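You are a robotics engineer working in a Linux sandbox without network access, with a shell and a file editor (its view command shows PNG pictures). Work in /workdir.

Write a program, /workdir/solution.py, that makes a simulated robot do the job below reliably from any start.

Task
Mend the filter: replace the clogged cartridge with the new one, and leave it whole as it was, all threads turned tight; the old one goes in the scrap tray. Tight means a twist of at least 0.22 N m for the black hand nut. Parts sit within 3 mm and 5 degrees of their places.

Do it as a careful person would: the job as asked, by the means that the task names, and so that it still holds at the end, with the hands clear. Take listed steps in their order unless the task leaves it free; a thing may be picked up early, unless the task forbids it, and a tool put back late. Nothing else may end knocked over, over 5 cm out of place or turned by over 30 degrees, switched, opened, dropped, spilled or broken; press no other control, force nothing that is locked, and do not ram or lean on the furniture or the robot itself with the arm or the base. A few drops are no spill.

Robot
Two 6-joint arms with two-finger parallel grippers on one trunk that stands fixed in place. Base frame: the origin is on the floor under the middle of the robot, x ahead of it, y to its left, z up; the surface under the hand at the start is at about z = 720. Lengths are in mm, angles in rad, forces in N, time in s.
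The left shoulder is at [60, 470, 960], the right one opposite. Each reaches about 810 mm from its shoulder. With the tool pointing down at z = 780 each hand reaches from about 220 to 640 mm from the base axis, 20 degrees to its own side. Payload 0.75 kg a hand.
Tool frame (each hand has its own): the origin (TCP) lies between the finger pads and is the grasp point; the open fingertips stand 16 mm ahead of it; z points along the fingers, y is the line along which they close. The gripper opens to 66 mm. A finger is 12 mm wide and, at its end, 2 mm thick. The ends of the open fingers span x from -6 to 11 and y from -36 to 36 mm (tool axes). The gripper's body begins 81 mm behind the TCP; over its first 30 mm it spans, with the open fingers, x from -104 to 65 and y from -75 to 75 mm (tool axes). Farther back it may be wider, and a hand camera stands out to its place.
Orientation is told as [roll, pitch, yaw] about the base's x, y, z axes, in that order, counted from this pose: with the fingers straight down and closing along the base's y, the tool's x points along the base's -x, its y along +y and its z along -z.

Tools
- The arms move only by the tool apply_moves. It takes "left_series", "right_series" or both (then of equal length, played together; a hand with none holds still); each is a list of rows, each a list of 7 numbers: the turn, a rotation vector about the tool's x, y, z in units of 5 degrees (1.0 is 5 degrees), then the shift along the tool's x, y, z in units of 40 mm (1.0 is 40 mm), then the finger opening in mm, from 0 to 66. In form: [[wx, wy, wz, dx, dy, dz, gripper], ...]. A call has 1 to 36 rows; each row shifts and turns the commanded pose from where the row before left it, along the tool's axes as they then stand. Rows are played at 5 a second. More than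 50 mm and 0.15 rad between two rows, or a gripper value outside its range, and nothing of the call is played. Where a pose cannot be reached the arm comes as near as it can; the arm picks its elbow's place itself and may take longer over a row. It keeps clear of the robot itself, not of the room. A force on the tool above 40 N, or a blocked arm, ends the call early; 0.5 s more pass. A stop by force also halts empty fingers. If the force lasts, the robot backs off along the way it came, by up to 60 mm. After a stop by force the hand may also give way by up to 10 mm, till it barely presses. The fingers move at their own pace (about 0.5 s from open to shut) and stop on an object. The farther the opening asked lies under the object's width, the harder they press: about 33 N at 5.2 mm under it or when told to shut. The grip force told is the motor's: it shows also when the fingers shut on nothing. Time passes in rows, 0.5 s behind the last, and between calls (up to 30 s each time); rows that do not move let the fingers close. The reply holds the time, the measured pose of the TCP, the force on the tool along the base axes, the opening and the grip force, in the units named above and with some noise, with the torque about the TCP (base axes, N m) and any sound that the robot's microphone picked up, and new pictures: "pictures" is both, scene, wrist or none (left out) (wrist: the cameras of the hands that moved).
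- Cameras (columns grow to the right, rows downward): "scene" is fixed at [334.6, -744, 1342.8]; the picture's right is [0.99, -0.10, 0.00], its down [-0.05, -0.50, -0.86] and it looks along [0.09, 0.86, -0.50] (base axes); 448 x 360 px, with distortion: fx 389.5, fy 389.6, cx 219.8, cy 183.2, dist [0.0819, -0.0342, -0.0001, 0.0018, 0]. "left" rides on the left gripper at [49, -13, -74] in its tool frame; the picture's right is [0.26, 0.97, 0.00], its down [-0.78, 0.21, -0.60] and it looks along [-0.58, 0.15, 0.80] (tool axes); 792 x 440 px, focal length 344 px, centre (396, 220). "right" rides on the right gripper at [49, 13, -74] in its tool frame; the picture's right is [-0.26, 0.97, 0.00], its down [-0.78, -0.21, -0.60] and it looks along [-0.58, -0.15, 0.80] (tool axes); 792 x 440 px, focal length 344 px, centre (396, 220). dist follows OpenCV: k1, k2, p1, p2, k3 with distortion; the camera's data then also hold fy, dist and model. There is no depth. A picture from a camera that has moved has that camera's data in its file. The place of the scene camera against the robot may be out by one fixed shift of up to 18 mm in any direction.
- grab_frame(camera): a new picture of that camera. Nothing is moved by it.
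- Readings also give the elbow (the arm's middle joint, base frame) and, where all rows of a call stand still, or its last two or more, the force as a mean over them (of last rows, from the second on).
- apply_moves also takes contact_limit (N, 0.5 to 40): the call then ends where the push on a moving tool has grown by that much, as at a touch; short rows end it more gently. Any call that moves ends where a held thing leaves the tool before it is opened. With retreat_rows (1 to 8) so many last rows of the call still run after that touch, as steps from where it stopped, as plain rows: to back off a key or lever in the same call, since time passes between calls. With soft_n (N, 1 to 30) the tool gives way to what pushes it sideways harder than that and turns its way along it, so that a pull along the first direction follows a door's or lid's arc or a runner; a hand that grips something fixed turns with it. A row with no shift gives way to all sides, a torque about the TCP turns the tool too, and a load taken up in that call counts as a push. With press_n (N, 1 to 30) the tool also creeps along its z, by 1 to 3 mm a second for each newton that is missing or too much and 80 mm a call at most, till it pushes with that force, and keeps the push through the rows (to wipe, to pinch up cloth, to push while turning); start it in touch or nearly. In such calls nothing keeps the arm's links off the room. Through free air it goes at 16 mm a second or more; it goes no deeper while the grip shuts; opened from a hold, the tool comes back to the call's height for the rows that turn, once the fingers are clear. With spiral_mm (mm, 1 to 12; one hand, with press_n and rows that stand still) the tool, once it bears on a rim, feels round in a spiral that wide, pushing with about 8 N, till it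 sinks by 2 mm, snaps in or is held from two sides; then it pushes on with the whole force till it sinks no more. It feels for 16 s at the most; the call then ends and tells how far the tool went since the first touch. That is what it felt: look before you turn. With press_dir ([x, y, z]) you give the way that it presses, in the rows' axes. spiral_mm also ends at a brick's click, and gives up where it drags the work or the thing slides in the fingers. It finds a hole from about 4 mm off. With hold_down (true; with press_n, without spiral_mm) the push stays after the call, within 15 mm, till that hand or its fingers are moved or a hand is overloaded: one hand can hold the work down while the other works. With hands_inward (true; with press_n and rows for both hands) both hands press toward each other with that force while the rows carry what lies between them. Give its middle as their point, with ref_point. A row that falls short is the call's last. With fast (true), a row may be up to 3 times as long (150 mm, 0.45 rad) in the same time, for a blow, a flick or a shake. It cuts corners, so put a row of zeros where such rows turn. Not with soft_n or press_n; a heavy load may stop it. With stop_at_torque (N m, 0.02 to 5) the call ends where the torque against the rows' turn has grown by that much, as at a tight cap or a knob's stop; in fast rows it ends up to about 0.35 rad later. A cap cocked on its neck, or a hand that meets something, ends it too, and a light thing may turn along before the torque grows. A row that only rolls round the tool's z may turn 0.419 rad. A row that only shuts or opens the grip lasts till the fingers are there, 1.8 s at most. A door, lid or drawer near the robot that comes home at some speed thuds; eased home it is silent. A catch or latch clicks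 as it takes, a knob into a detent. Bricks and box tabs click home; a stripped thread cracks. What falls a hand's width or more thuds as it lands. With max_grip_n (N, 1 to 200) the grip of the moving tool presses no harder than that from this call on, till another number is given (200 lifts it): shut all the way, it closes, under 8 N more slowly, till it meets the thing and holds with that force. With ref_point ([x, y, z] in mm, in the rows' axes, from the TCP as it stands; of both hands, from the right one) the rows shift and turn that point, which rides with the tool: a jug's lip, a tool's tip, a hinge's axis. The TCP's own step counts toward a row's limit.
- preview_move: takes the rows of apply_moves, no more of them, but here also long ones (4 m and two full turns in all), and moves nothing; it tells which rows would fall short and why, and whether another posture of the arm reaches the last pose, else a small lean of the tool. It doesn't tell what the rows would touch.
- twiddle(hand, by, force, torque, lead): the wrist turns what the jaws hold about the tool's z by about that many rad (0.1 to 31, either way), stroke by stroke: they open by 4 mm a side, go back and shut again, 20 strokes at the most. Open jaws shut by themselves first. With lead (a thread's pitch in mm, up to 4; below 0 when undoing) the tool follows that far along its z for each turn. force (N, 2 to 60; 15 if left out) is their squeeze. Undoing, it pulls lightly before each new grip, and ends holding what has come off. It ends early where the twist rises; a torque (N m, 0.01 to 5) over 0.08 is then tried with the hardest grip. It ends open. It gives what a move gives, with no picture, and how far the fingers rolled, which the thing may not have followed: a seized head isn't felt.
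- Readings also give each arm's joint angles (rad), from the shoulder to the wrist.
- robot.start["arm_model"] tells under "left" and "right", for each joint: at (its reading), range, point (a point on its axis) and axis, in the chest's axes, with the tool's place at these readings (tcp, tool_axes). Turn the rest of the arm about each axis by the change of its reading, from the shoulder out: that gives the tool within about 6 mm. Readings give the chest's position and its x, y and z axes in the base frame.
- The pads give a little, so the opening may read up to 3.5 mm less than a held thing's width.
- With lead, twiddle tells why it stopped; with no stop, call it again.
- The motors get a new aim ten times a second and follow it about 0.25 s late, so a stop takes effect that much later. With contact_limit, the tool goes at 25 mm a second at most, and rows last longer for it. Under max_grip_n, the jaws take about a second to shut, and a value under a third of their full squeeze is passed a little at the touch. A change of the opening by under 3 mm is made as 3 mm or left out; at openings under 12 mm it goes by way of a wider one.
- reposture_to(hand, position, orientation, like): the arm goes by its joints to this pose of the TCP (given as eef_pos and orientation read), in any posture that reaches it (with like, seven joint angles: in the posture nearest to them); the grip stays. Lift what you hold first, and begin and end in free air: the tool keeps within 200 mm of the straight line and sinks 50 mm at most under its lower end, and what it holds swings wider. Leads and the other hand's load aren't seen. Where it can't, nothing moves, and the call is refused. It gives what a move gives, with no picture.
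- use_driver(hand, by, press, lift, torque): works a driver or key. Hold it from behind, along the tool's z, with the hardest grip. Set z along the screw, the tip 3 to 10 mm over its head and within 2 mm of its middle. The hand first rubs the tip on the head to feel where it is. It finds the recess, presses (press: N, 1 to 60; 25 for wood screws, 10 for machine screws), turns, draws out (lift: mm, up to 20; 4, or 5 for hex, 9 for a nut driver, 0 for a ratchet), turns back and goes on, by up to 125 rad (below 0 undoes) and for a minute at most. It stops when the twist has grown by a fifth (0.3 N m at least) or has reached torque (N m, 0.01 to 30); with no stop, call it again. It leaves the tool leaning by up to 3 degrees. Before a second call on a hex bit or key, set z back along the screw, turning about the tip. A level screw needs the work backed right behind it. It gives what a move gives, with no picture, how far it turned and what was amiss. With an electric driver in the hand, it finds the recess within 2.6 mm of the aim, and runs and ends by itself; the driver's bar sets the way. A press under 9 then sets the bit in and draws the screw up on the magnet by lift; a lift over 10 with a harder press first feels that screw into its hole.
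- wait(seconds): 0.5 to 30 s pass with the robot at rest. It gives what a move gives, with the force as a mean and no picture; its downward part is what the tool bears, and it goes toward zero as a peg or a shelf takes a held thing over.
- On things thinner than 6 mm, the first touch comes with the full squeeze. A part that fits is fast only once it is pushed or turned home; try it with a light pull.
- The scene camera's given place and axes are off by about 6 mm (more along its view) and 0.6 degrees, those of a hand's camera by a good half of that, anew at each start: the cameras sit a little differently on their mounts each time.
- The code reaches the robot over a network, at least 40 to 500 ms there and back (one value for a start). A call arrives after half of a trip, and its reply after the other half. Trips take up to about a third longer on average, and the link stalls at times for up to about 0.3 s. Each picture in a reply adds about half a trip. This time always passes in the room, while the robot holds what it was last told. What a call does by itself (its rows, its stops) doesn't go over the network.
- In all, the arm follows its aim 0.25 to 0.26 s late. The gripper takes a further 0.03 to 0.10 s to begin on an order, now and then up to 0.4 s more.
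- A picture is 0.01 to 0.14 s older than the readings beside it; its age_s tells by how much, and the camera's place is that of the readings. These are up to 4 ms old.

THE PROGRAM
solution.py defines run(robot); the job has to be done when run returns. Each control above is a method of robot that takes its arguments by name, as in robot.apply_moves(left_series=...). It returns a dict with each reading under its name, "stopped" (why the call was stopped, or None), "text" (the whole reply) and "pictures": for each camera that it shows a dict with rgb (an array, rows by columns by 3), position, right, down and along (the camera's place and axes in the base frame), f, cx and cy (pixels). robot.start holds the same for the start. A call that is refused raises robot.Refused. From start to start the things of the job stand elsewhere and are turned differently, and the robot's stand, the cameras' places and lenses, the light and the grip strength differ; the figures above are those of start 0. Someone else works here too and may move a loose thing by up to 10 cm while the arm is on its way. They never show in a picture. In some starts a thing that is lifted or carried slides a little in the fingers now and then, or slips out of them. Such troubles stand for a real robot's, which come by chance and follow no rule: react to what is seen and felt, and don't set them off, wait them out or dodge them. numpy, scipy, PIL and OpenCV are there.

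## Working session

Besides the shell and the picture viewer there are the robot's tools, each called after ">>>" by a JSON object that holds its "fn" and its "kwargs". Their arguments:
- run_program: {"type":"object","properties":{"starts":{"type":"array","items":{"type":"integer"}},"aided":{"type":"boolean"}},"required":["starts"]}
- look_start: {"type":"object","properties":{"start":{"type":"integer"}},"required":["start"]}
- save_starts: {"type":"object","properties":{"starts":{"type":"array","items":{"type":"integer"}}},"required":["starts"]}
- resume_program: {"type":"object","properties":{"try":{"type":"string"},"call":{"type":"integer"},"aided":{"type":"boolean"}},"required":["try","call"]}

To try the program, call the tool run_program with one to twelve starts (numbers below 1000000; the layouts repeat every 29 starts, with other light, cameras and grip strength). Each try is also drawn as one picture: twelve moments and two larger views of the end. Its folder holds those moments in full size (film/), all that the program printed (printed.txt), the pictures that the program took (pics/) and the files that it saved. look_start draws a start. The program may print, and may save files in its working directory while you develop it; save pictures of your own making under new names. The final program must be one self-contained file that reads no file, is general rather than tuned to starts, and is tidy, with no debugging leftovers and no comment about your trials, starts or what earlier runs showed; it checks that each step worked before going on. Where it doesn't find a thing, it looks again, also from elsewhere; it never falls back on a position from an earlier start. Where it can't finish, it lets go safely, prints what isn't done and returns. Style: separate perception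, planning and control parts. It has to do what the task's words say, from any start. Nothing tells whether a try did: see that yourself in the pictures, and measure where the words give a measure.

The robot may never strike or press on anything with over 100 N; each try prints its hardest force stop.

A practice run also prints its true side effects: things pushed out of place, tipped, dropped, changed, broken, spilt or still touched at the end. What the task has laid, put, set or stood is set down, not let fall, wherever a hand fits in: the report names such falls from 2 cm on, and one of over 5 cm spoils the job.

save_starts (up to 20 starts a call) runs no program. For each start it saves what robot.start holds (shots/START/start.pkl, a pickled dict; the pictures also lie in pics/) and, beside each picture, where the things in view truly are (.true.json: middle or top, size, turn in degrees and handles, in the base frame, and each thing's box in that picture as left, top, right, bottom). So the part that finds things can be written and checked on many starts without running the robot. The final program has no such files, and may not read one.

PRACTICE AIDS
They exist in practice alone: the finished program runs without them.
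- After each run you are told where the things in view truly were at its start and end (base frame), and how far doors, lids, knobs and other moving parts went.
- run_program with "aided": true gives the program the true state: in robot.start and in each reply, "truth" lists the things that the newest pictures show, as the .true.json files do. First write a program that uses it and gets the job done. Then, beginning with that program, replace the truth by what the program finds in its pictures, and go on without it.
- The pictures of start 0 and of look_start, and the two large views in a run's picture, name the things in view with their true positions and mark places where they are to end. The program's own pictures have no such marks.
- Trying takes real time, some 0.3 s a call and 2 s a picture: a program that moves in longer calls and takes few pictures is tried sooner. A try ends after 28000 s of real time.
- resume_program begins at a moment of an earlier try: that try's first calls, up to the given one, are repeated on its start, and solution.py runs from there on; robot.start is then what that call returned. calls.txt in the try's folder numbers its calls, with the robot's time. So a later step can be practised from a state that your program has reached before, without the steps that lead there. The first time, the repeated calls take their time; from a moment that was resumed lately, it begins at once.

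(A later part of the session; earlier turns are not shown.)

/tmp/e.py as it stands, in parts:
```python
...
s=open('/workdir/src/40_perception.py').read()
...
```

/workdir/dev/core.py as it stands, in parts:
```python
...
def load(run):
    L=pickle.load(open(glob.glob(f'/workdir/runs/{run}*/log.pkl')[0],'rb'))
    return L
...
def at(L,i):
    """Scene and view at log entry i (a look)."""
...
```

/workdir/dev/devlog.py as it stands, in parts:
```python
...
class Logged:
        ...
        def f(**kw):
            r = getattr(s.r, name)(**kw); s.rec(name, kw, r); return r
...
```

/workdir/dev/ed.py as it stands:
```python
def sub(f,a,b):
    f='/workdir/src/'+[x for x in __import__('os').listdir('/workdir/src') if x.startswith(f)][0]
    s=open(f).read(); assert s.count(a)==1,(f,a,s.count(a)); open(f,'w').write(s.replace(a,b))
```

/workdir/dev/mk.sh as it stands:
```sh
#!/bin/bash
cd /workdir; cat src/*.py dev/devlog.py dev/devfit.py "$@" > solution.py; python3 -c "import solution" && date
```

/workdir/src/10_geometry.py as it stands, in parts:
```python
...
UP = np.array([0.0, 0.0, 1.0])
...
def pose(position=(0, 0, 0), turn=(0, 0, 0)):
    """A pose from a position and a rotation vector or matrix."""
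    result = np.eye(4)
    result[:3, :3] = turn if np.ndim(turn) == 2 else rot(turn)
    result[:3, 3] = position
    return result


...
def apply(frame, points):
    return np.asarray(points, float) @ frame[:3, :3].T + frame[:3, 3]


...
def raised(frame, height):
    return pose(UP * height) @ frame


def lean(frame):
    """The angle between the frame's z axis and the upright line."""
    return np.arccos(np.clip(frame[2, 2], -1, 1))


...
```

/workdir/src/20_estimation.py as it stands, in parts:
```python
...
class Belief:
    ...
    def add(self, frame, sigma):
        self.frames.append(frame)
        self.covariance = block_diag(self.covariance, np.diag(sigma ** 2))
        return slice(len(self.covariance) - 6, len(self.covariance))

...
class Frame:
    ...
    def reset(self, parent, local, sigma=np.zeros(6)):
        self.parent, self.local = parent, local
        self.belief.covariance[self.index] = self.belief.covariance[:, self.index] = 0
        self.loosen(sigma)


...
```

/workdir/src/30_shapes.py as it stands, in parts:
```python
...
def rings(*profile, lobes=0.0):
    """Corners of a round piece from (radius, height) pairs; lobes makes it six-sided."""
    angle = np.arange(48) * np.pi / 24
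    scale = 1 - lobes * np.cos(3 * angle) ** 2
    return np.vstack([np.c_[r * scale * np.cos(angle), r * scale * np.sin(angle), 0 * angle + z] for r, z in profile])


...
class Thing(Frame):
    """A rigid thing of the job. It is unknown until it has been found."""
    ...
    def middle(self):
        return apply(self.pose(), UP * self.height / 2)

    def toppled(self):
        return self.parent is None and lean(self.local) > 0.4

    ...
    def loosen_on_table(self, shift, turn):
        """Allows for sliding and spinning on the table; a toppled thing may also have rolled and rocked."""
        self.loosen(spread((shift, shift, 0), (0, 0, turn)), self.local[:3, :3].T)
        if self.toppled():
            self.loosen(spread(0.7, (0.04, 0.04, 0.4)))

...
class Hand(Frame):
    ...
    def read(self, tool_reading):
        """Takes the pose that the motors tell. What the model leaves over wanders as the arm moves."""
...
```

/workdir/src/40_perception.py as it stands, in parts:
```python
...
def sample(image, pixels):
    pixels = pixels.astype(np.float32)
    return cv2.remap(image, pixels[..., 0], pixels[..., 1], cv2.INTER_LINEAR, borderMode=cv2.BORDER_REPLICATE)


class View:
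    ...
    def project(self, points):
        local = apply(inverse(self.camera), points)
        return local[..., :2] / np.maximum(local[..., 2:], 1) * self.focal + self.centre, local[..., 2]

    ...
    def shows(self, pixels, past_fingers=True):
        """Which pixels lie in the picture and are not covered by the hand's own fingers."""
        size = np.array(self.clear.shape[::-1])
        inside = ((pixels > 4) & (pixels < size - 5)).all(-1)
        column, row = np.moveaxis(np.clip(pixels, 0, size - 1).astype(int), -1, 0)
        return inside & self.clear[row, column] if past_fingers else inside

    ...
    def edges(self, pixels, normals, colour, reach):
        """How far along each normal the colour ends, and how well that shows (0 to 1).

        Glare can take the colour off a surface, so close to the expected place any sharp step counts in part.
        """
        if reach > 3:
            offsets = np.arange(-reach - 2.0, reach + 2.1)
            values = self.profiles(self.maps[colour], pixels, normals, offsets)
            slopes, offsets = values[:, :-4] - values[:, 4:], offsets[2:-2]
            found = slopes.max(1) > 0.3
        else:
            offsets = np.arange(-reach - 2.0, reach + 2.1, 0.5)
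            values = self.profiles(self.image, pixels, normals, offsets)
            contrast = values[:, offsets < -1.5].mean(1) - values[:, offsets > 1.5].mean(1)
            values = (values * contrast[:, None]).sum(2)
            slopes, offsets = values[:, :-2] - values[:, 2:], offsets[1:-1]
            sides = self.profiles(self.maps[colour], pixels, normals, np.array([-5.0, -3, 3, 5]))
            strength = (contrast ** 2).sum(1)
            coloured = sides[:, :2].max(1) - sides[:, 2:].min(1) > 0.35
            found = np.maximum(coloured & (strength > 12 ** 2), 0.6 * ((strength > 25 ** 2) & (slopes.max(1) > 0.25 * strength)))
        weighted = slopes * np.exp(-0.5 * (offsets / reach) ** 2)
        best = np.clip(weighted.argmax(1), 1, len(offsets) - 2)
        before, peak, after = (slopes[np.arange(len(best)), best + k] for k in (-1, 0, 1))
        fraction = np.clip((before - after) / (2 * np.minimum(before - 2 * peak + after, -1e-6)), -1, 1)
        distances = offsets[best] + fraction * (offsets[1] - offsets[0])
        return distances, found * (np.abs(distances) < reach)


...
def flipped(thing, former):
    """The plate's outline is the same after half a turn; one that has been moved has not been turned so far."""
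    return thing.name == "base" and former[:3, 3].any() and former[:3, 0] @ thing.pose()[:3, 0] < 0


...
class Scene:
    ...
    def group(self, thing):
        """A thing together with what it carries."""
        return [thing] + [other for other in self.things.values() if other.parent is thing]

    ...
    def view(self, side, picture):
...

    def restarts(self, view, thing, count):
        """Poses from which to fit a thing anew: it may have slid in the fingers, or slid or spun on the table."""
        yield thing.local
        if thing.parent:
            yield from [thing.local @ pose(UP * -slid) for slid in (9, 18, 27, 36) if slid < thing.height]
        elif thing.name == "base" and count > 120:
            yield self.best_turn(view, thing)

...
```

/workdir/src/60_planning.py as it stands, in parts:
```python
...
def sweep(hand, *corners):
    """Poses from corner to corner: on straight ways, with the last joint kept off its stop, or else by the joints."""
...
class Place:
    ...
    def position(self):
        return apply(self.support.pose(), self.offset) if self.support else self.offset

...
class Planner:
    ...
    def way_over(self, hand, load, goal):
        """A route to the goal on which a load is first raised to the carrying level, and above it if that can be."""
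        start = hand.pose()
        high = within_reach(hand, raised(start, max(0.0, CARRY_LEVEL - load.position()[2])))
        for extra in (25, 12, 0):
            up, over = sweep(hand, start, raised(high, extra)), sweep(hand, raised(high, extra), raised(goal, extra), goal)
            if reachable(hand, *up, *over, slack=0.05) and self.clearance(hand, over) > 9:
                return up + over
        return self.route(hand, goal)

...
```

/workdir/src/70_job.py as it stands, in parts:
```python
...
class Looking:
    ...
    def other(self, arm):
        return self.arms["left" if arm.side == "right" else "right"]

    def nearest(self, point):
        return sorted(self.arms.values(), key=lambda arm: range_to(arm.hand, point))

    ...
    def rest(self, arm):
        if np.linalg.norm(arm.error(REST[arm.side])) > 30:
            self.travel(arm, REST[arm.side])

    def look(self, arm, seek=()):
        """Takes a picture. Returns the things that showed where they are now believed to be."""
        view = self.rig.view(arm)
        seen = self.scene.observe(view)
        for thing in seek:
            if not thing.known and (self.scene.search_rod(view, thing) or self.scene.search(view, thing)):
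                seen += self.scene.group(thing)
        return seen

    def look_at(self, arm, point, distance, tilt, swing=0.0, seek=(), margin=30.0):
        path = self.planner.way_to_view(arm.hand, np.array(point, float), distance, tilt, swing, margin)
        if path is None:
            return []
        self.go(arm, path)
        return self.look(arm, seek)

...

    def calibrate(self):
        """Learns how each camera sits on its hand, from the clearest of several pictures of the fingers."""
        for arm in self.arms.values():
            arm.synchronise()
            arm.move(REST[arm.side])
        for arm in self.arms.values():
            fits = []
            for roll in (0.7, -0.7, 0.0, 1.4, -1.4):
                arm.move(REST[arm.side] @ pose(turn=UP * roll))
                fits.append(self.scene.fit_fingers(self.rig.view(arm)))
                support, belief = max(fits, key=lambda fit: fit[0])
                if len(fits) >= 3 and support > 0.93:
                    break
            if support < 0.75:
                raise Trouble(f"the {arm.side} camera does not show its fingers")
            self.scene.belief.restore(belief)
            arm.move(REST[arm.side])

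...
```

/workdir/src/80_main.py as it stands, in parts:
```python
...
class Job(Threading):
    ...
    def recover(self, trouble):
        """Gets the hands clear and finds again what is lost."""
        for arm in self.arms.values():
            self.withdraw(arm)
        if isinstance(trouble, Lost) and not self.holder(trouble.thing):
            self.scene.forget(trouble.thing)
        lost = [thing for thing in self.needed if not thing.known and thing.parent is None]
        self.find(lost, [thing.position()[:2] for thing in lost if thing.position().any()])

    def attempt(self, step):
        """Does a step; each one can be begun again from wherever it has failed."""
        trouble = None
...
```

```bash
cd /workdir; cat dev/y9.py; cat dev/w2.py; python3 dev/tr.py 038_start1036 15 90 | cut -c1-200 | head -90
```

```text
exec(open('/workdir/dev/core.py').read()); exec(open('/workdir/dev/devfit.py').read().split('def snapshot')[0])
# replay looks from the state before them: y9.py RUN [seek=name] looks...
L=load(sys.argv[1]); seek=[a[5:] for a in sys.argv[2:] if a.startswith('seek=')]; ims=[]
def before(L,i):
    j=i-1
    while not [n for n in L[j][2].get('notes',[]) if 'state' in n]: j-=1
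    S,_=at(L,j)
    for h in HANDS: S.hands[h].read(reading(L[i-1][2] if 'left_eef_pos' in L[i-1][2] else L[i-2][2],h)); S.hands[h].gap=float((L[i-1][2] if 'left_eef_pos' in L[i-1][2] else L[i-2][2])[h+'_finger_gap'])
    (c,p),=L[i][2]['pictures'].items(); return S,S.view(c,rgb(p))
for i in [int(a) for a in sys.argv[2:] if a.isdigit()]:
    S,v=before(L,i); FITS.clear(); t0=time.time(); S.observe(v)
    for n in seek:
        t=[t for k,t in S.things.items() if k.startswith(n)][0]
        if t.known: S.forget(t)
        print("found",S.search(v,t),t.middle(),"lean %.0f head %.0f"%(np.degrees(lean(t.pose())),np.degrees(bearing((0,0),t.pose()[:3,2]))))
    print(i,len(FITS)," | ".join(sorted(FITS[3:],key=lambda f:-float(f.split()[-2]))[:8]),*['[%s %s %.1f]'%(t.name[:3],t.position()+t.pose()[:3,2]*t.height/2,np.degrees(lean(t.pose()))) for t in S.things.values() if isinstance(t.parent,Hand)],'%.1fs'%(time.time()-t0))
    ims.append(draw(S,v,label=str(i)))
sheet(ims,sc=.7)
exec(open('/workdir/dev/core.py').read())
L=load(sys.argv[1]); ims=[]
for i in map(int,sys.argv[3:]):
    S,v=at(L,i); t=[t for k,t in S.things.items() if k.startswith(sys.argv[2])][0]
    im=zoom(S,v,t.middle(),t.height*.6+20,300,False,1.3); c,z=v.project(np.array([t.middle(),apply(t.pose(),UP*t.height)])); s=150/int((t.height*.6+20)*v.focal/z[0]); p=150-(c[1]-c[0])*s
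    cv2.circle(im,tuple(np.int32(p)),3,(0,0,255),-1); cv2.putText(im,str(i),(3,14),0,.5,(0,0,255),1); ims.append(im)
sheet(ims,cols=4)
15 l n2 roll 0.00 g0 pos [360.5 371.8 828.9] F [5 -2 -2.] Tz -0.02 q5 0.00 gap 0.0 
16 reposture_to
17 l n2 roll 0.00 g66 pos [360.9 371.9 828.8] F [6 -2 -2.] Tz -0.03 q5 0.00 gap 66.1 
18 l n8 roll -0.01 g66 pos [391.2 361.4 890.8] F [-2 0 -1.] Tz -0.01 q5 -0.00 gap 66.1 
19 reposture_to
20 r n2 roll 0.00 g66 pos [269.2 -331.3 1059.3] F [2 1 -2.] Tz 0.03 q5 -0.03 gap 65.8 
21 l n15 roll -0.04 g66 pos [162.7 391.7 1081.1] F [-2 1 -3.] Tz -0.06 q5 0.41 gap 66.1 
22 look l rod [424.3 50.5 720 ] y-122 t0 N [355 242 733.] y-94 t0 H [373 337 750.] y-114 t90 est [424.2 54.8] y-121 nh 576.0
23 reposture_to
24 l n15 roll 0.13 g66 pos [339.4 346.3 871.6] F [-4 2 -4.] Tz 0.06 q5 0.01 gap 66.1 
25 look l rod [424.3 50.5 720 ] y-122 t0 N [355 242 733.] y-94 t0 H [373 337 750.] y-114 t90 est [424.3 55 ] y-121 nh 576.0
26 l n6 roll 0.01 g66 pos [344.8 342.4 805 ] F [6 -4 -3.] Tz 0.01 q5 0.00 gap 66.1 
27 look l rod [424.3 50.5 720 ] y-122 t0 N [355 242 733.] y-94 t0 H [373 337 750.] y-114 t90 est [424.3 55 ] y-121 nh 576.0
28 l n4 roll -0.00 g66 pos [344.8 342.7 805 ] F [1 -1 -2.] Tz 0.09 q5 0.01 gap 66.1 
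29 l n6 roll 0.01 g66 pos [345.6 341.7 781.2] F [2 -2 -2.] Tz -0.01 q5 -0.00 gap 66.1 
30 l n4 roll 0.00 g66 pos [344.8 342.3 781.2] F [-4 2 -1.] Tz 0.00 q5 0.00 gap 66.1 
31 l n7 roll 0.00 g66 pos [344.9 342.4 751.2] F [2 0 -4.] Tz 0.03 q5 0.01 gap 66.1 
32 l n2 roll 0.00 g0 pos [344.8 341.6 751.1] F [2 -2 0.] Tz -0.08 q5 -0.00 gap 57.7 
33 l n6 roll -0.00 g0 pos [343.8 343.2 796.5] F [-3 2 -2.] Tz 0.06 q5 -0.00 gap 57.7 
34 look l rod [424.3 50.5 720 ] y-122 t0 N [355 242 733.] y-94 t0 H [372 337 795.] y-114 t90 est [424.3 55 ] y-121 nh 576.0
35 l n34 roll 2.76 g0 pos [395.2 362.1 920 ] F [-0 -1 -1.] Tz -0.04 q5 -2.89 gap 57.7 
36 look l rod [424.3 50.5 720 ] y-122 t0 N [355 242 733.] y-94 t0 H [364 366 919.] y88 t89 est [424.4 55.1] y-121 nh 576.0
37 l n8 roll 0.01 g0 pos [397 359.8 794.8] F [2 -1 -3.] Tz -0.12 q5 -2.89 gap 57.7 
38 look l rod [424.3 50.5 720 ] y-122 t0 N [355 242 733.] y-94 t0 H [367 366 794.] y88 t89 est [424.4 55.1] y-121 nh 576.0
39 l n7 roll 0.00 g0 pos [397.1 358.6 757.3] F [3 -2 -3.] Tz -0.06 q5 -2.90 gap 57.7 
40 l n4 roll -0.00 g0 pos [396.3 358.7 752.4] F [-0 -1 -4.] Tz -0.07 q5 -2.90 gap 57.7 
41 l n4 roll 0.00 g0 pos [397.5 358 750.6] F [-4 2 6.] Tz -0.07 q5 -2.90 gap 57.7 
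42 l n6 roll -0.00 g0 pos [398.4 357.8 750.8] F [4 -2 -1.] Tz -0.10 q5 -2.90 gap 58.0 
43 l n1 roll -0.00 g0 pos [398.5 357.7 750.8] F [2 0 -1.] Tz -0.10 q5 -2.90 gap 57.7 
44 l n2 roll 0.00 g66 pos [398.7 358 750.9] F [-0 1 -2.] Tz 0.09 q5 -2.89 gap 66.1 
45 l n8 roll -0.01 g66 pos [398.2 360.2 811.3] F [-3 1 -2.] Tz 0.03 q5 -2.88 gap 66.1 
46 look l rod [424.3 50.5 720 ] y-122 t0 N [355 242 733.] y-94 t0 H [368 365 750.] y87 t90 est [424.4 55.1] y-121 nh 576.0
47 reposture_to
48 l n2 roll 0.00 g66 pos [398.6 360.1 811.5] F [3 -0 -1.] Tz 0.00 q5 -2.88 gap 66.1 
49 l n8 roll -0.01 g66 pos [399.8 361 881.3] F [6 -3 -1.] Tz -0.05 q5 -2.89 gap 66.1 
50 reposture_to
51 r n2 roll 0.00 g66 pos [269.1 -331 1061.4] F [0 1 -3.] Tz 0.00 q5 -0.03 gap 65.8 
52 l n30 roll -2.88 g66 pos [188.3 380.9 1080 ] F [0 0 3.] Tz -0.04 q5 0.34 gap 66.1 
53 look l rod [424.3 50.5 720 ] y-122 t0 N [355 242 733.] y-94 t0 H [368 365 750.] y87 t90 est [424.4 55.1] y-121 nh 576.0
54 reposture_to
55 l n17 roll -0.25 g66 pos [435.7 360 859.7] F [-1 0 -2.] Tz -0.03 q5 0.18 gap 66.1 
56 look l rod [424.3 50.5 720 ] y-122 t0 N [355 242 733.] y-94 t0 H [368 365 750.] y87 t90 est [424.4 55.1] y-121 nh 576.0
57 l n6 roll 0.01 g66 pos [415.6 361.2 800 ] F [0 1 -2.] Tz -0.04 q5 0.17 gap 66.1 
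58 look l rod [424.3 50.5 720 ] y-122 t0 N [355 242 733.] y-94 t0 H [368 365 750.] y87 t90 est [424.4 55.2] y-121 nh 576.0
59 l n6 roll 0.00 g66 pos [409.2 361 778.3] F [1 -0 -0.] Tz 0.03 q5 0.17 gap 66.1 
60 l n7 roll 0.00 g66 pos [401.4 361.1 748.5] F [6 -2 -2.] Tz -0.06 q5 0.17 gap 66.1 
61 l n4 roll 0.00 g66 pos [400 361.6 748.7] F [0 0 0.] Tz -0.03 q5 0.17 gap 66.1 
62 l n2 roll 0.00 g0 pos [400.1 361.7 748.7] F [2 -0 0.] Tz -0.10 q5 0.17 gap 57.7 
63 l n7 roll -0.01 g0 pos [399.5 362.5 792.3] F [3 1 -3.] Tz 0.00 q5 0.18 gap 57.7 
64 look l rod [424.3 50.5 720 ] y-122 t0 N [355 242 733.] y-94 t0 H [368 366 793.] y87 t90 est [424.4 55.2] y-121 nh 576.0
65 l n34 roll 2.76 g0 pos [281.4 395.7 969.5] F [-4 0 -1.] Tz -0.02 q5 -2.77 gap 57.7 
66 look l rod [424.3 50.5 720 ] y-122 t0 N [355 242 733.] y-94 t0 H [282 394 946.] y-124 t171 est [424.4 55.2] y-121 nh 576.0
67 l n9 roll 0.01 g0 pos [338.5 376.9 844.9] F [4 0 -4.] Tz -0.08 q5 -2.82 gap 57.7 
68 look l rod [424.3 50.5 720 ] y-122 t0 N [355 242 733.] y-94 t0 H [340 375 822.] y-124 t171 est [424.4 55.2] y-121 nh 576.0
69 l n7 roll 0.00 g0 pos [337.8 377.5 808.7] F [-4 0 -1.] Tz 0.11 q5 -2.85 gap 57.7 
70 l n4 roll 0.00 g0 pos [337.8 377.6 805.9] F [0 1 0.] Tz 0.02 q5 -2.85 gap 57.7 
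71 l n4 roll 0.00 g0 pos [337.9 377.5 805.8] F [-2 -0 6.] Tz -0.01 q5 -2.85 gap 57.7 
72 l n6 roll -0.00 g0 pos [337.4 377.5 805.8] F [-2 -1 -0.] Tz 0.08 q5 -2.85 gap 57.7 
73 l n6 roll 0.00 g0 pos [336 377 805.4] F [2 -0 -3.] Tz 0.14 q5 -2.85 gap 57.7 
74 l n1 roll 0.00 g0 pos [336 377 805.4] F [6 -1 -2.] Tz 0.01 q5 -2.85 gap 57.7 
75 l n2 roll 0.00 g66 pos [336 377.1 805.2] F [4 0 -2.] Tz -0.01 q5 -2.85 gap 66.1 
76 l n8 roll -0.01 g66 pos [390.6 398.7 822.9] F [-8 0 3.] Tz 0.01 q5 -2.80 gap 66.1 
77 look l est [424.5 55.2] y-121 nh 576.0
78 reposture_to
79 l n35 roll -1.99 g66 pos [307.3 374.2 929.9] F [2 -2 -2.] Tz 0.00 q5 -0.22 gap 66.1 
80 look l est [424.4 55.2] y-121 nh 576.0
81 l n6 roll 0.01 g66 pos [322.1 371.4 866.9] F [5 -2 -2.] Tz -0.07 q5 -0.24 gap 66.1 
82 look l est [424.4 55.2] y-121 nh 576.0
83 reposture_to
84 l n2 roll 0.00 g66 pos [322 371.4 866.9] F [4 -2 -1.] Tz -0.05 q5 -0.24 gap 66.1 
85 l n8 roll -0.01 g66 pos [312.6 378.6 937.5] F [-1 -0 -2.] Tz -0.03 q5 -0.23 gap 66.1 
86 reposture_to
87 r n2 roll 0.00 g66 pos [268.6 -330.6 1063.6] F [0 0 -3.] Tz -0.02 q5 -0.03 gap 65.8 
88 l n12 roll -0.22 g66 pos [152.4 389.6 1080.1] F [-2 2 -2.] Tz 0.04 q5 0.45 gap 66.1 
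89 look l est [424.4 55.2] y-121 nh 576.0
```

```bash
cd /workdir; cat > dev/w3.py <<'E'
exec(open('/workdir/dev/core.py').read())
L=load(sys.argv[1])
for i in map(int,sys.argv[2:]):
    S,v=at(L,i); t=S.things['housing']; out=[]
    for r in (8,14,19):
        o=[]
        for z in (3.5,114):
            px=v.project(apply(t.pose(),rings((r,z))))[0]; s=v.shows(px); o+=[(sample(v.maps['blue'],px[None])[0]*s).sum()/max(s.sum(),1), s.mean()]
        out.append('r%d foot %.2f(%.1f) top %.2f(%.1f)'%(r,*o))
    print(i,'lean %.0f'%np.degrees(lean(t.pose())),' | '.join(out))
E
export OMP_NUM_THREADS=1; python3 dev/w3.py 038_start1036 22 25 27 34 36 38 46 53 56 58 64 66 68 77 80 82 89
```

```text
22 lean 88 r8 foot 0.02(1.0) top 0.00(1.0) | r14 foot 0.02(1.0) top 0.00(1.0) | r19 foot 0.08(1.0) top 0.00(1.0)
25 lean 89 r8 foot 0.02(1.0) top 0.74(1.0) | r14 foot 0.03(1.0) top 0.68(1.0) | r19 foot 0.11(1.0) top 0.66(1.0)
27 lean 89 r8 foot 0.01(1.0) top 0.33(1.0) | r14 foot 0.02(1.0) top 0.47(1.0) | r19 foot 0.01(1.0) top 0.60(1.0)
34 lean 89 r8 foot 0.01(1.0) top 0.00(1.0) | r14 foot 0.01(1.0) top 0.11(1.0) | r19 foot 0.01(1.0) top 0.34(1.0)
36 lean 90 r8 foot 0.08(1.0) top 0.00(1.0) | r14 foot 0.09(1.0) top 0.02(1.0) | r19 foot 0.10(1.0) top 0.13(1.0)
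38 lean 90 r8 foot 0.16(1.0) top 0.00(1.0) | r14 foot 0.13(1.0) top 0.02(1.0) | r19 foot 0.06(1.0) top 0.11(1.0)
46 lean 90 r8 foot 0.01(1.0) top 0.10(1.0) | r14 foot 0.02(1.0) top 0.40(1.0) | r19 foot 0.10(1.0) top 0.43(1.0)
53 lean 91 r8 foot 0.31(1.0) top 0.00(1.0) | r14 foot 0.31(1.0) top 0.00(1.0) | r19 foot 0.42(1.0) top 0.00(1.0)
56 lean 91 r8 foot 0.00(0.0) top 0.91(1.0) | r14 foot 0.00(0.0) top 0.96(1.0) | r19 foot 0.00(0.0) top 0.97(1.0)
58 lean 91 r8 foot 0.00(0.0) top 0.32(1.0) | r14 foot 0.00(0.0) top 0.47(1.0) | r19 foot 0.00(0.0) top 0.71(1.0)
64 lean 92 r8 foot 0.00(0.0) top 0.00(1.0) | r14 foot 0.00(0.0) top 0.00(1.0) | r19 foot 0.00(0.0) top 0.00(1.0)
66 lean 0 r8 foot 0.00(0.0) top 0.00(1.0) | r14 foot 0.00(0.0) top 0.26(1.0) | r19 foot 0.00(0.0) top 0.35(1.0)
68 lean 0 r8 foot 0.00(0.0) top 0.00(1.0) | r14 foot 0.00(0.0) top 0.21(1.0) | r19 foot 0.00(0.0) top 0.28(1.0)
77 lean 0 r8 foot 0.00(0.0) top 0.78(1.0) | r14 foot 0.00(0.0) top 0.55(1.0) | r19 foot 0.00(0.0) top 0.59(1.0)
80 lean 0 r8 foot 0.30(1.0) top 0.00(1.0) | r14 foot 0.36(1.0) top 0.00(1.0) | r19 foot 0.37(1.0) top 0.14(1.0)
82 lean 0 r8 foot 0.00(1.0) top 0.00(1.0) | r14 foot 0.23(1.0) top 0.00(1.0) | r19 foot 0.31(0.9) top 0.00(1.0)
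89 lean 0 r8 foot 0.70(1.0) top 0.00(1.0) | r14 foot 0.92(1.0) top 0.00(1.0) | r19 foot 0.66(1.0) top 0.00(1.0)
```

```bash
cd /workdir; export OMP_NUM_THREADS=1; python3 dev/w2.py 038_start1036 hous 22 25 27 34 38 46 53 56 58 64 80 89
```

```text
(no output)
```

View /workdir/dev/m.png

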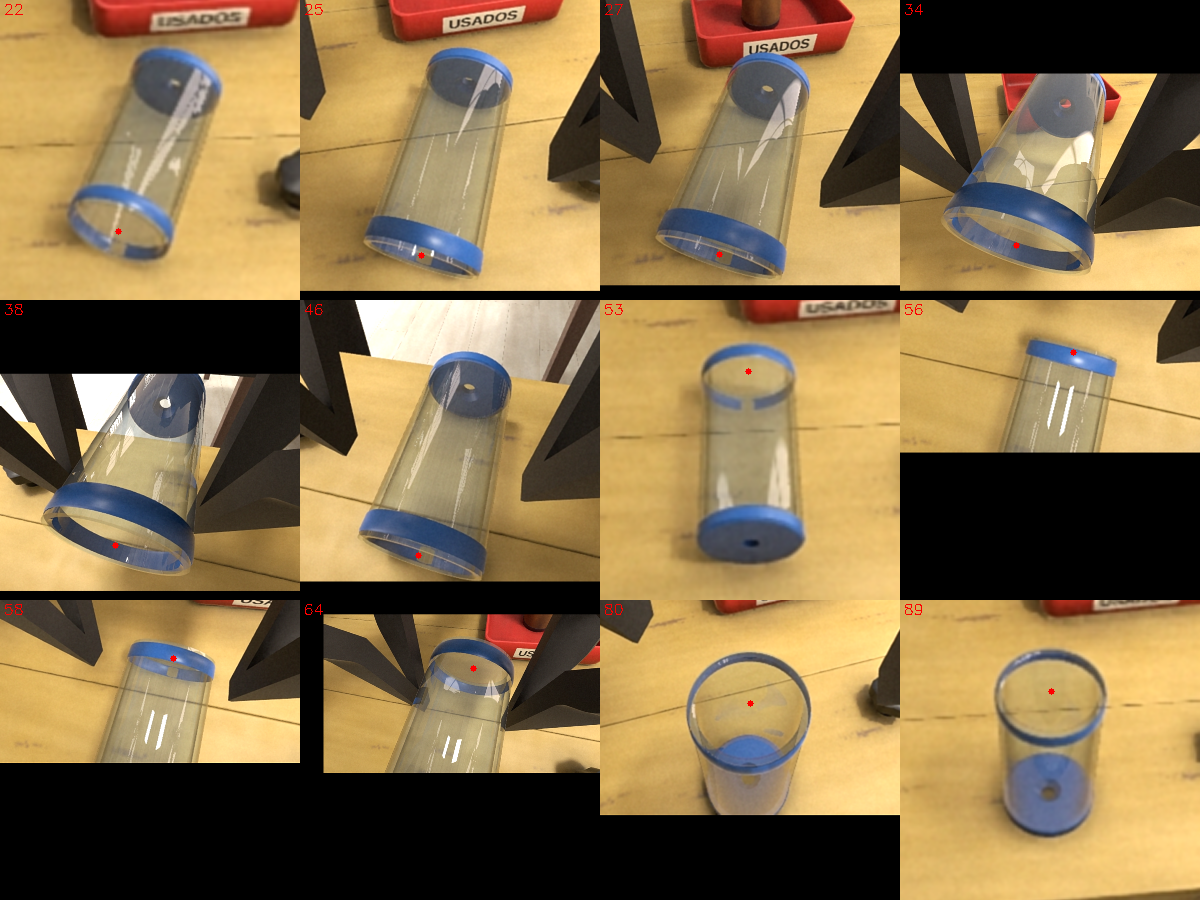

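```bash
cd /workdir; cat > dev/w3.py <<'E'
exec(open('/workdir/dev/core.py').read())
L=load(sys.argv[1])
for i in map(int,sys.argv[2:]):
    S,v=at(L,i); t=S.things['housing']; out=[]
    for z in (3.5,114):
        pts=apply(t.pose(),rings((11,z))); px=v.project(pts)[0]; s=v.shows(px); d=pts.mean(0)-v.camera[:3,3]
        out.append('z%d cover %.2f seen %.1f cos %.2f'%(z,(sample(v.maps['blue']+v.maps['dark'],px[None])[0]*s).sum()/max(s.sum(),1), s.mean(),abs(d@t.pose()[:3,2])/np.linalg.norm(d)))
    print(i,'lean %.0f'%np.degrees(lean(t.pose())),' | '.join(out))
E
export OMP_NUM_THREADS=1; python3 dev/w3.py 038_start1036 22 25 27 34 36 38 46 53 56 58 64 66 68 77 80 82 89
```

```text
22 lean 88 z3 cover 0.76 seen 1.0 cos 0.65 | z114 cover 0.04 seen 1.0 cos 0.50
25 lean 89 z3 cover 0.74 seen 1.0 cos 0.60 | z114 cover 0.87 seen 1.0 cos 0.17
27 lean 89 z3 cover 0.99 seen 1.0 cos 0.74 | z114 cover 0.78 seen 1.0 cos 0.19
34 lean 89 z3 cover 0.92 seen 1.0 cos 0.88 | z114 cover 0.25 seen 1.0 cos 0.30
36 lean 90 z3 cover 0.94 seen 1.0 cos 0.88 | z114 cover 0.17 seen 1.0 cos 0.30
38 lean 90 z3 cover 0.99 seen 1.0 cos 0.88 | z114 cover 0.23 seen 1.0 cos 0.30
46 lean 90 z3 cover 0.82 seen 1.0 cos 0.71 | z114 cover 0.90 seen 1.0 cos 0.15
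53 lean 91 z3 cover 1.00 seen 1.0 cos 0.43 | z114 cover 0.01 seen 1.0 cos 0.60
56 lean 91 z3 cover 0.00 seen 0.0 cos 0.46 | z114 cover 0.95 seen 1.0 cos 0.05
58 lean 91 z3 cover 0.00 seen 0.0 cos 0.53 | z114 cover 0.75 seen 1.0 cos 0.22
64 lean 92 z3 cover 0.00 seen 0.0 cos 0.61 | z114 cover 0.09 seen 1.0 cos 0.49
66 lean 0 z3 cover 0.00 seen 0.0 cos 0.61 | z114 cover 0.45 seen 1.0 cos 0.49
68 lean 0 z3 cover 0.00 seen 0.0 cos 0.61 | z114 cover 0.27 seen 1.0 cos 0.49
77 lean 0 z3 cover 0.00 seen 0.0 cos 0.47 | z114 cover 1.00 seen 1.0 cos 0.16
80 lean 0 z3 cover 0.78 seen 1.0 cos 0.96 | z114 cover 0.00 seen 1.0 cos 0.89
82 lean 0 z3 cover 0.79 seen 1.0 cos 0.95 | z114 cover 0.00 seen 1.0 cos 0.82
89 lean 0 z3 cover 1.00 seen 1.0 cos 0.88 | z114 cover 0.00 seen 1.0 cos 0.80
```

```bash
cd /workdir; cat dev/ed.py; python3 - <<'E'
exec(open('/workdir/dev/ed.py').read())
sub('40','''    """The plate's outline is the same after half a turn; one that has been moved has not been turned so far."""
    return thing.name == "base" and former[:3, 3].any() and former[:3, 0] @ thing.pose()[:3, 0] < 0
''','''    """The plate and a lying housing have the same outline after half a turn; being moved turns neither so far."""
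    axis = {"base": 0, "housing": 2}.get(thing.name)
    return axis is not None and former[:3, 3].any() and former[:3, axis] @ thing.pose()[:3, axis] < -0.3
''')
sub('40','''    def restarts(self, view, thing, count):''','''    def tell_ends(self, view, housing):
        """Makes sure which way round the housing lies: the table shows through its foot, but not through its top."""
        frame, evidence = housing.pose(), 0.0
        for height, sign in ((3.5, -1), (114, 1)):
            points = apply(frame, rings((11, height)))
            pixels, sight = view.project(points)[0], points.mean(0) - view.camera[:3, 3]
            if view.shows(pixels).all() and abs(sight @ frame[:3, 2]) > 0.42 * np.linalg.norm(sight):
                evidence += sign * (sample(view.maps["blue"] + view.maps["dark"], pixels[None]).mean() - 0.5)
        if evidence < -0.2:
            housing.reset(None, frame @ pose(UP * housing.height, (np.pi, 0, 0)))
            housing.loosen_on_table(3, 0.05)

    def restarts(self, view, thing, count):''')
sub('70','''                seen += self.scene.group(thing)
        return seen
''','''                seen += self.scene.group(thing)
        if self.housing in seen and self.housing.toppled():
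            self.scene.tell_ends(view, self.housing)
        return seen
''')
sub('70','''    def calibrate(self):''','''    def inspect(self, thing):
        """Looks from two sides at how a thing lies."""
        arm = self.nearest(thing.middle())[0]
        self.rest(self.other(arm))
        for swing in (0.8, -0.8):
            self.look_at(arm, thing.middle(), 330, 0.05, swing)

    def calibrate(self):''')
sub('80','''if thing.position().any()])
''','''if thing.position().any()])
        for thing in filter(Thing.toppled, lost):
            self.inspect(thing)
''')
E
export OMP_NUM_THREADS=1; dev/mk.sh dev/snapdata.py dev/full.py dev/exp.py
```

```text
def sub(f,a,b):
    f='/workdir/src/'+[x for x in __import__('os').listdir('/workdir/src') if x.startswith(f)][0]
    s=open(f).read(); assert s.count(a)==1,(f,a,s.count(a)); open(f,'w').write(s.replace(a,b))
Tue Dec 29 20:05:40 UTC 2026
```

>>> {"fn": "resume_program", "kwargs": {"try": "037_start1036", "call": 291, "aided": true}}

```text
start 1036: the program ran to its end; ended at 945 s after 244 calls; force stops 0; side effects: none; picture: runs/039_start1036/film.png
truly, at the start (base frame, mm): water filter base middle [406.0, 13.0, 797.0], turned -126.0 degrees; new cartridge middle [532.0, -149.0, 770.0], turned -138.0 degrees; clear filter housing middle [423.0, 53.0, 805.0], turned -126.0 degrees; black hand nut middle [423.0, 53.0, 877.0], turned -126.0 degrees; clogged cartridge middle [423.0, 53.0, 804.0], turned -126.0 degrees; filter scrap top [560.0, 290.0, 724.0], turned -87.0 degrees
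truly, at the end (base frame, mm): water filter base middle [400.0, 15.0, 797.0], turned -125.0 degrees; new cartridge middle [417.0, 55.0, 804.0], turned -149.0 degrees; clear filter housing middle [417.0, 55.0, 805.0], turned 156.0 degrees; black hand nut middle [417.0, 55.0, 877.0], turned -157.0 degrees; clogged cartridge middle [562.0, 290.0, 774.0], turned -77.0 degrees; filter scrap top [560.0, 290.0, 724.0], turned -87.0 degrees; scrap tray middle [560.0, 290.0, 737.0], turned -87.0 degrees
settles [20  3  5  0  1] calls 245 t 944.7
The grip #9 tilt 0.15: est [354.3 377.3 779. ] 0 true [359.0, 373.0, 779.0] t0 | The DROP 20 | The grip #37 tilt 0.01: est [377.7 369.6 750.3] 93 true [382.0, 365.0, 750.0] t90 | The put #53 tilt 0.04: est [350.6 376.8 749.5] 90 true [355.0, 372.0, 750.0] t90 | The grip #60 tilt 0.45: est [350.3 376.7 749.7] 90 true [355.0, 372.0, 750.0] t90 | < height_over 0.10 | The put #97 tilt 1.12: est [424.5  54.6 805. ] 0 true [425.0, 50.0, 805.0] t0 | The grip #105 tilt 0.00: est [351.8 246.9 733. ] 0 true [355.0, 242.0, 733.0] t0 | The DROP 20 | The grip #129 tilt 0.45: est [357.9 244.9 735.5] 60 true [361.0, 241.0, 736.0] t60 | The put #145 tilt 0.60: est [340.3 259.5 733. ] 0 true [342.0, 255.0, 733.0] t0 | The grip #154 tilt 0.01: est [339.7 259.3 733. ] 0 true [342.0, 255.0, 733.0] t0 | < height_over -0.0 | #236 twist 0.44 | The put #242 tilt 0.01: est [417.4  60.2 877.5] 0 true [417.0, 55.0, 877.0] t0
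AT ['#14', '#110']
```

```bash
cd /workdir; cp -r src bak/src_1229i; awk 'length>120{print FILENAME":"FNR": "length}' src/*.py; cat src/*.py > /tmp/all.py; python3 - <<'E'
import ast,re
s=open('/tmp/all.py').read(); t=ast.parse(s)
names=set()
for n in ast.walk(t):
    if isinstance(n,(ast.FunctionDef,ast.ClassDef)): names.add(n.name)
    if isinstance(n,ast.Assign):
        for x in n.targets:
            for y in ast.walk(x):
                if isinstance(y,ast.Name): names.add(y.id)
                if isinstance(y,ast.Attribute): names.add(y.attr)
for n in sorted(names):
    if len(re.findall(r'\b'+n+r'\b',s))<2: print('unused',n)
E
python3 -m pyflakes /tmp/all.py 2>&1 | head; cat dev/fake.py | head -50
```

```text
src/40_perception.py:91: 129
src/60_planning.py:164: 123
python3.13: No module named pyflakes
exec(open('/workdir/dev/core.py').read())
import traceback
def truth(n):
    T={}
    for f in glob.glob(f'/workdir/shots/{n}/pics/*.true.json'):
        for t in json.load(open(f))['things']: T[t['name']]=t
    return T
class Fake:
    class Refused(Exception): pass
    def __init__(s,n):
        s.start=pickle.load(open(f'/workdir/shots/{n}/start.pkl','rb')); s.T={h:reading(s.start,h) for h in HANDS}; s.gap=dict(left=66,right=66); s.n=0; s.rows=0; s.trace=[]
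    def reply(s):
        s.n+=1; d=dict(stopped=None)
        for h in HANDS:
            d[h+'_eef_pos']=s.T[h][:3,3]; d[h+'_orientation']=Rotation.from_matrix(s.T[h][:3,:3]@FINGERS_DOWN).as_euler('xyz'); d[h+'_finger_gap']=s.gap[h]; d[h+'_joint angles']=[0]*7; d[h+'_wrist_torque']=np.array([0,0,getattr(s,'tw',0.)])
        return d
    def reposture_to(s,**k): return s.reply()
    def apply_moves(s,**k):
        for h in HANDS:
            for r in k.get(h+'_series',[]):
                s.T[h]=s.T[h]@pose(np.array(r[3:6])*40,np.array(r[:3])*np.radians(5)); s.rows+=1; s.trace.append((h,s.T[h]))
                if r[6]>0: s.gap[h]=r[6]
        rl=sum(r[2] for h in HANDS for r in k.get(h+'_series',[]))*np.radians(5); s.tw=1. if 0.05<rl<0.21 else 0.
        d=s.reply()
        if k.get('stop_at_torque')==0.12 and s.J.nut_height()<1.5: d['stopped']='torque'
        return d
Arm.commanded=lambda s,j,lead=0,push=0: pose(SHOULDER[s.side])@forward(j)[0]
Arm.learn=lambda *a:None
def lower(s,tool,due,step=4.5):
    s.move(raised(tool,max(due,0))); return due>0
Arm.lower=lower
def grip(s,arm,thing):
    s.rig.robot.gap[arm.side]=WIDTH[thing.name]; arm.fingers(0)
    if not (thing is s.nut and thing.parent and s.log and s.log[-1].startswith('nut')): s.log.append('%s %s%.2f'%(thing.name[:3],arm.side[0],np.pi-lean(arm.hand.pose())))
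Handling.grip=grip
_lg=Handling.let_go
def lg(s,arm,thing):
    s.log.append('->%s'%('(%d,%d,l%.1f,t%.2f)'%(*thing.position()[:2],lean(thing.pose()),np.pi-lean(arm.hand.pose())) if not thing.parent else thing.parent.name)); _lg(s,arm,thing)
Handling.let_go=lg
def look(s,arm,seek=()):
    for t in s.scene.things.values(): t.known=True
    s.looks+=1; return list(s.scene.things.values())
Looking.look=look
_la=Looking.look_at
def la(s,arm,*a,**k):
    r=_la(s,arm,*a,**k)
    if not r: s.log.append('NOVIEW-'+arm.side[0])
    return r
Looking.look_at=la
_sl=Planner.shifting
```

```bash
cd /workdir; python3 - <<'E'
exec(open('/workdir/dev/ed.py').read())
sub('40','''            found = np.maximum(coloured & (strength > 12 ** 2), 0.6 * ((strength > 25 ** 2) & (slopes.max(1) > 0.25 * strength)))
''','''            sharp = (strength > 25 ** 2) & (slopes.max(1) > 0.25 * strength)
            found = np.maximum(coloured & (strength > 12 ** 2), 0.6 * sharp)
''')
sub('60','''            up, over = sweep(hand, start, raised(high, extra)), sweep(hand, raised(high, extra), raised(goal, extra), goal)
''','''            up = sweep(hand, start, raised(high, extra))
            over = sweep(hand, raised(high, extra), raised(goal, extra), goal)
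''')
E
export OMP_NUM_THREADS=1; dev/mk.sh dev/full.py; cat dev/full.py; (time python3 dev/fake.py $(seq 0 28)) 2>&1 | cut -c1-260
```

```text
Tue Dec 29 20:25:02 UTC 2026
traced(Handling,'approach','lift','take','carry','line_up','mount','set_down','let_go','park','height_over','shift_filter')
traced(Threading,'undo','break_loose','start_thread','run_down','tighten','do_up')
traced(Job,'recover','give_up')
traced(Arm,'lower','haul')
_tw=Arm.twist
def _twist(s):
    r=_tw(s)
    if abs(r)>.12: state(s,'twist %.2f'%r)
    return r
Arm.twist=_twist
_st=Arm.settle
def _settle(s,tool,*a,**k):
    n=len(s.rig.robot.log); r=_st(s,tool,*a,**k); n=len(s.rig.robot.log)-n
    SET.append(n)
    if not r: print('   settle failed',n,s.error(tool))
    return r
Arm.settle=_settle; SET=[]
def run(robot):
    import io, contextlib
    robot=Logged(robot); out=io.StringIO()
    try:
        with contextlib.redirect_stdout(out):
            J=Job(robot)
            if 'SNAP' in globals(): restore(J,SNAP); resumed(J)
            else: J.mend()
        print('settles',np.bincount(SET),'calls',len(robot.log),'t',J.rig.reply['clock'])
    except Exception: traceback.print_exc()
    finally:
        robot.save(); open('trace.txt','w').write(out.getvalue())
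        print(*[l[:170] if l[0]!='#' and l[0]!=' ' else ' '.join(l.split()[:3])[:18] for l in out.getvalue().split('\n') if l[:3] in('Tro','Not','The') or 'approach False' in l or ' twist ' in l or 'height_over' in l and '<' in l],sep=' | '); print('AT',[t.split()[0] for t in TROUBLES])
TROUBLES=[]
_rec=Job.recover
def _recover(s,t):
    TROUBLES.append('#%d %s'%(len(s.rig.robot.log)-1,str(t)[:60])); return _rec(s,t)
Job.recover=_recover
The filter is mended.
0 nut r0.00 ->(399,-359,l0.0,t0.01) hou r0.15 ->(540,-379,l0.0,t0.15) old r0.15 ->(379,49,l0.0,t0.15) old l0.15 ->tray new r0.15 ->base hou r0.15 ->base nut r0.00 ->base | calls 223 rows 1622 looks 93 cpu 5
   slide ('right', np.float64(2.69), [0.69, 0.82, 1.16, 0.49, 1.04, -1.42], array([-16.8, -18.2,   0. ]))
   slide ('right', np.float64(2.69), [0.68, 0.74, 1.32, 0.51, 0.97, -1.47], array([16.8, 18.2, -0. ]))
The filter is mended.
1 bas r0.45 ->(430,-66,l0.0,t0.45) nut r0.00 ->(479,-300,l0.0,t0.01) hou r0.15 ->(379,-379,l0.0,t0.15) old l0.60 ->tray new r0.30 ->base hou r0.15 ->base nut r0.00 ->base bas r0.45 ->(447,-48,l0.0,t0.45) | calls 229 rows 1611 looks 93 cpu 5
The filter is mended.
2 nut l0.00 ->(380,280,l0.0,t0.01) hou l0.15 ->(470,280,l0.0,t0.15) old l0.15 ->tray new r0.60 ->base hou l0.15 ->base nut l0.00 ->base | calls 208 rows 1460 looks 87 cpu 4
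The filter is mended.
3 nut r0.00 ->(399,-380,l0.0,t0.01) hou r0.15 ->(540,-379,l0.0,t0.15) old l0.30 ->tray new r0.15 ->base hou r0.15 ->base nut r0.00 ->base | calls 210 rows 1507 looks 87 cpu 5
The filter is mended.
4 nut l0.00 ->(380,270,l0.0,t0.01) hou l0.15 ->(340,200,l0.0,t0.15) old l0.15 ->tray new r0.60 ->base hou l0.15 ->base nut l0.00 ->base | calls 208 rows 1440 looks 87 cpu 4
   slide ('left', np.float64(2.69), [-0.79, 0.87, 1.06, 0.47, 1.08, -1.39], array([-30.5,  23.3,   0. ]))
   slide ('left', np.float64(2.69), [-0.8, 0.74, 1.32, 0.51, 0.97, -1.47], array([ 30.5, -23.3,  -0. ]))
The filter is mended.
5 bas l0.45 ->(495,137,l0.0,t0.45) nut l0.00 ->(380,280,l0.0,t0.01) hou l0.15 ->(340,70,l0.0,t0.15) old l0.15 ->tray new l0.45 ->base hou l0.15 ->base nut l0.00 ->base bas l0.45 ->(526,114,l0.0,t0.45) | calls 227 rows 1621 looks 93 cpu 5
The filter is mended.
6 nut l0.00 ->(380,250,l0.0,t0.01) hou l0.30 ->(340,130,l0.0,t0.30) old l0.15 ->tray new r0.60 ->base hou l0.30 ->base nut l0.00 ->base | calls 208 rows 1444 looks 87 cpu 4
The filter is mended.
7 nut l0.00 ->(380,260,l0.0,t0.01) hou l0.15 ->(340,189,l0.0,t0.15) old l0.15 ->tray new r0.45 ->base hou l0.15 ->base nut l0.00 ->base | calls 208 rows 1429 looks 87 cpu 4
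The filter is mended.
8 nut r0.00 ->(399,-379,l0.0,t0.01) hou r0.15 ->(549,-389,l0.0,t0.15) old l0.90 ->tray new r0.30 ->base hou r0.15 ->base nut r0.00 ->base | calls 210 rows 1542 looks 87 cpu 5
The filter is mended.
9 nut r0.00 ->(399,-360,l0.0,t0.01) hou r0.15 ->(540,-370,l0.0,t0.15) old l0.60 ->tray new r0.60 ->base hou r0.15 ->base nut r0.00 ->base | calls 209 rows 1499 looks 87 cpu 4
The filter is mended.
10 nut l0.00 ->(400,279,l0.0,t0.01) hou l0.15 ->(509,279,l0.0,t0.15) old l0.45 ->tray new r0.60 ->base hou l0.15 ->base nut l0.00 ->base | calls 208 rows 1460 looks 87 cpu 4
   slide ('left', np.float64(2.69), [-1.03, 0.81, 1.17, 0.49, 1.04, -1.42], array([-14.9,  18.3,   0. ]))
   slide ('left', np.float64(2.69), [-1.04, 0.74, 1.32, 0.51, 0.97, -1.47], array([ 14.9, -18.3,  -0. ]))
The filter is mended.
11 bas l0.45 ->(404,44,l0.0,t0.45) nut l0.00 ->(380,240,l0.0,t0.01) hou l0.15 ->(359,319,l0.0,t0.15) old l0.15 ->tray new r0.45 ->base hou l0.15 ->base nut l0.00 ->base bas l0.45 ->(419,25,l0.0,t0.45) | calls 228 rows 1613 looks 93 cpu 5
The filter is mended.
12 NOVIEW-l NOVIEW-l nut r0.00 ->(370,-49,l0.0,t0.01) hou r0.15 ->(539,-380,l0.0,t0.15) old r0.15 ->(350,70,l0.0,t0.15) old l0.30 ->tray new r0.30 ->base hou r0.15 ->base nut r0.00 ->base | calls 221 rows 1632 looks 91 cpu 5
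The filter is mended.
13 nut r0.00 ->(469,-380,l0.0,t0.01) hou r0.15 ->(539,-240,l0.0,t0.15) old l0.90 ->tray new r0.15 ->base hou r0.15 ->base nut r0.00 ->base | calls 210 rows 1574 looks 87 cpu 4
The filter is mended.
14 nut r0.00 ->(479,-380,l0.0,t0.01) hou r0.15 ->(529,-310,l0.0,t0.15) old r0.15 ->tray new r0.15 ->base hou r0.15 ->base nut r0.00 ->base | calls 207 rows 1490 looks 87 cpu 4
   slide ('left', np.float64(2.69), [-0.79, 0.91, 0.98, 0.47, 1.12, -1.37], array([-38.2,  29.5,   0. ]))
   slide ('left', np.float64(2.69), [-0.81, 0.74, 1.32, 0.51, 0.97, -1.47], array([ 38.2, -29.5,  -0. ]))
The filter is mended.
15 bas l0.45 ->(493,135,l0.0,t0.45) nut l0.00 ->(380,280,l0.0,t0.01) hou l0.15 ->(340,79,l0.0,t0.15) old l0.15 ->tray new r0.15 ->(380,-109,l0.0,t0.15) new l0.45 ->base hou l0.15 ->base nut l0.00 ->base bas l0.45 ->(531,105,l0.0,t0.45) | calls 243 rows 1749 lo
The filter is mended.
16 nut l0.00 ->(380,229,l0.0,t0.01) hou l0.15 ->(360,309,l0.0,t0.15) old l0.15 ->tray new r0.30 ->base hou l0.15 ->base nut l0.00 ->base | calls 208 rows 1434 looks 87 cpu 4
The filter is mended.
17 nut r0.00 ->(399,-379,l0.0,t0.01) hou r0.15 ->(510,-269,l0.0,t0.15) old l0.75 ->tray new r0.15 ->base hou r0.15 ->base nut r0.00 ->base | calls 210 rows 1511 looks 87 cpu 5
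   slide ('left', np.float64(2.69), [-0.97, 0.82, 1.17, 0.49, 1.04, -1.42], array([-16.4,  17.9,   0. ]))
   slide ('left', np.float64(2.69), [-0.98, 0.74, 1.32, 0.51, 0.97, -1.47], array([ 16.4, -17.9,  -0. ]))
The filter is mended.
18 bas l0.45 ->(430,66,l0.0,t0.45) nut l0.00 ->(380,270,l0.0,t0.01) hou l0.15 ->(339,199,l0.0,t0.15) old l0.15 ->tray new r0.45 ->base hou l0.15 ->base nut l0.00 ->base bas l0.45 ->(447,48,l0.0,t0.45) | calls 228 rows 1580 looks 93 cpu 4
The filter is mended.
19 nut r0.00 ->(479,-310,l0.0,t0.01) hou r0.15 ->(379,-329,l0.0,t0.15) old l0.45 ->tray new r0.15 ->base hou r0.15 ->base nut r0.00 ->base | calls 209 rows 1477 looks 87 cpu 4
The filter is mended.
20 nut l0.00 ->(380,249,l0.0,t0.01) hou l0.15 ->(520,300,l0.0,t0.15) old l0.30 ->tray new r0.30 ->base hou l0.15 ->base nut l0.00 ->base | calls 208 rows 1451 looks 87 cpu 4
The filter is mended.
21 nut l0.00 ->(380,259,l0.0,t0.01) hou l0.15 ->(340,190,l0.0,t0.15) old l0.15 ->tray new r0.45 ->base hou l0.15 ->base nut l0.00 ->base | calls 208 rows 1429 looks 87 cpu 3
   slide ('left', np.float64(2.69), [-0.97, 0.86, 1.09, 0.48, 1.07, -1.39], array([-23.6,  25.7,   0. ]))
   slide ('left', np.float64(2.69), [-0.98, 0.74, 1.32, 0.51, 0.97, -1.47], array([ 23.6, -25.7,  -0. ]))
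The filter is mended.
22 bas l0.45 ->(430,66,l0.0,t0.45) nut l0.00 ->(379,260,l0.0,t0.01) hou l0.15 ->(340,189,l0.0,t0.15) old l0.15 ->tray new l0.15 ->base hou l0.15 ->base nut l0.00 ->base bas l0.45 ->(454,40,l0.0,t0.45) | calls 227 rows 1558 looks 93 cpu 3
The filter is mended.
23 nut l0.00 ->(380,219,l0.0,t0.01) hou l0.15 ->(359,300,l0.0,t0.15) old l0.15 ->tray new r0.30 ->base hou l0.15 ->base nut l0.00 ->base | calls 208 rows 1442 looks 87 cpu 3
The filter is mended.
24 nut l0.00 ->(380,249,l0.0,t0.01) hou l0.15 ->(529,79,l0.0,t0.15) old l0.15 ->tray new r0.30 ->base hou l0.30 ->base nut l0.00 ->base | calls 208 rows 1442 looks 87 cpu 3
The filter is mended.
25 nut r0.00 ->(479,-290,l0.0,t0.01) hou r0.15 ->(390,-380,l0.0,t0.15) old l0.60 ->tray new r0.30 ->base hou r0.15 ->base nut r0.00 ->base | calls 209 rows 1469 looks 87 cpu 3
The filter is mended.
26 NOVIEW-l NOVIEW-l nut r0.00 ->(379,-339,l0.0,t0.01) hou r0.15 ->(380,-140,l0.0,t0.15) old r0.15 ->(329,59,l0.0,t0.15) old l0.45 ->tray new r0.30 ->base hou r0.15 ->base nut r0.00 ->base | calls 221 rows 1613 looks 91 cpu 6
The filter is mended.
27 nut r0.00 ->(479,-380,l0.0,t0.01) hou r0.15 ->(359,-269,l0.0,t0.15) old l0.75 ->tray new r0.75 ->base hou r0.15 ->base nut r0.00 ->base | calls 211 rows 1522 looks 87 cpu 4
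The filter is mended.
28 nut l0.00 ->(380,209,l0.0,t0.01) hou l0.15 ->(360,299,l0.0,t0.15) old l0.15 ->tray new r0.15 ->base hou l0.15 ->base nut l0.00 ->base | calls 208 rows 1442 looks 87 cpu 4

real	2m4.318s
user	2m3.808s
sys	0m0.242s
```

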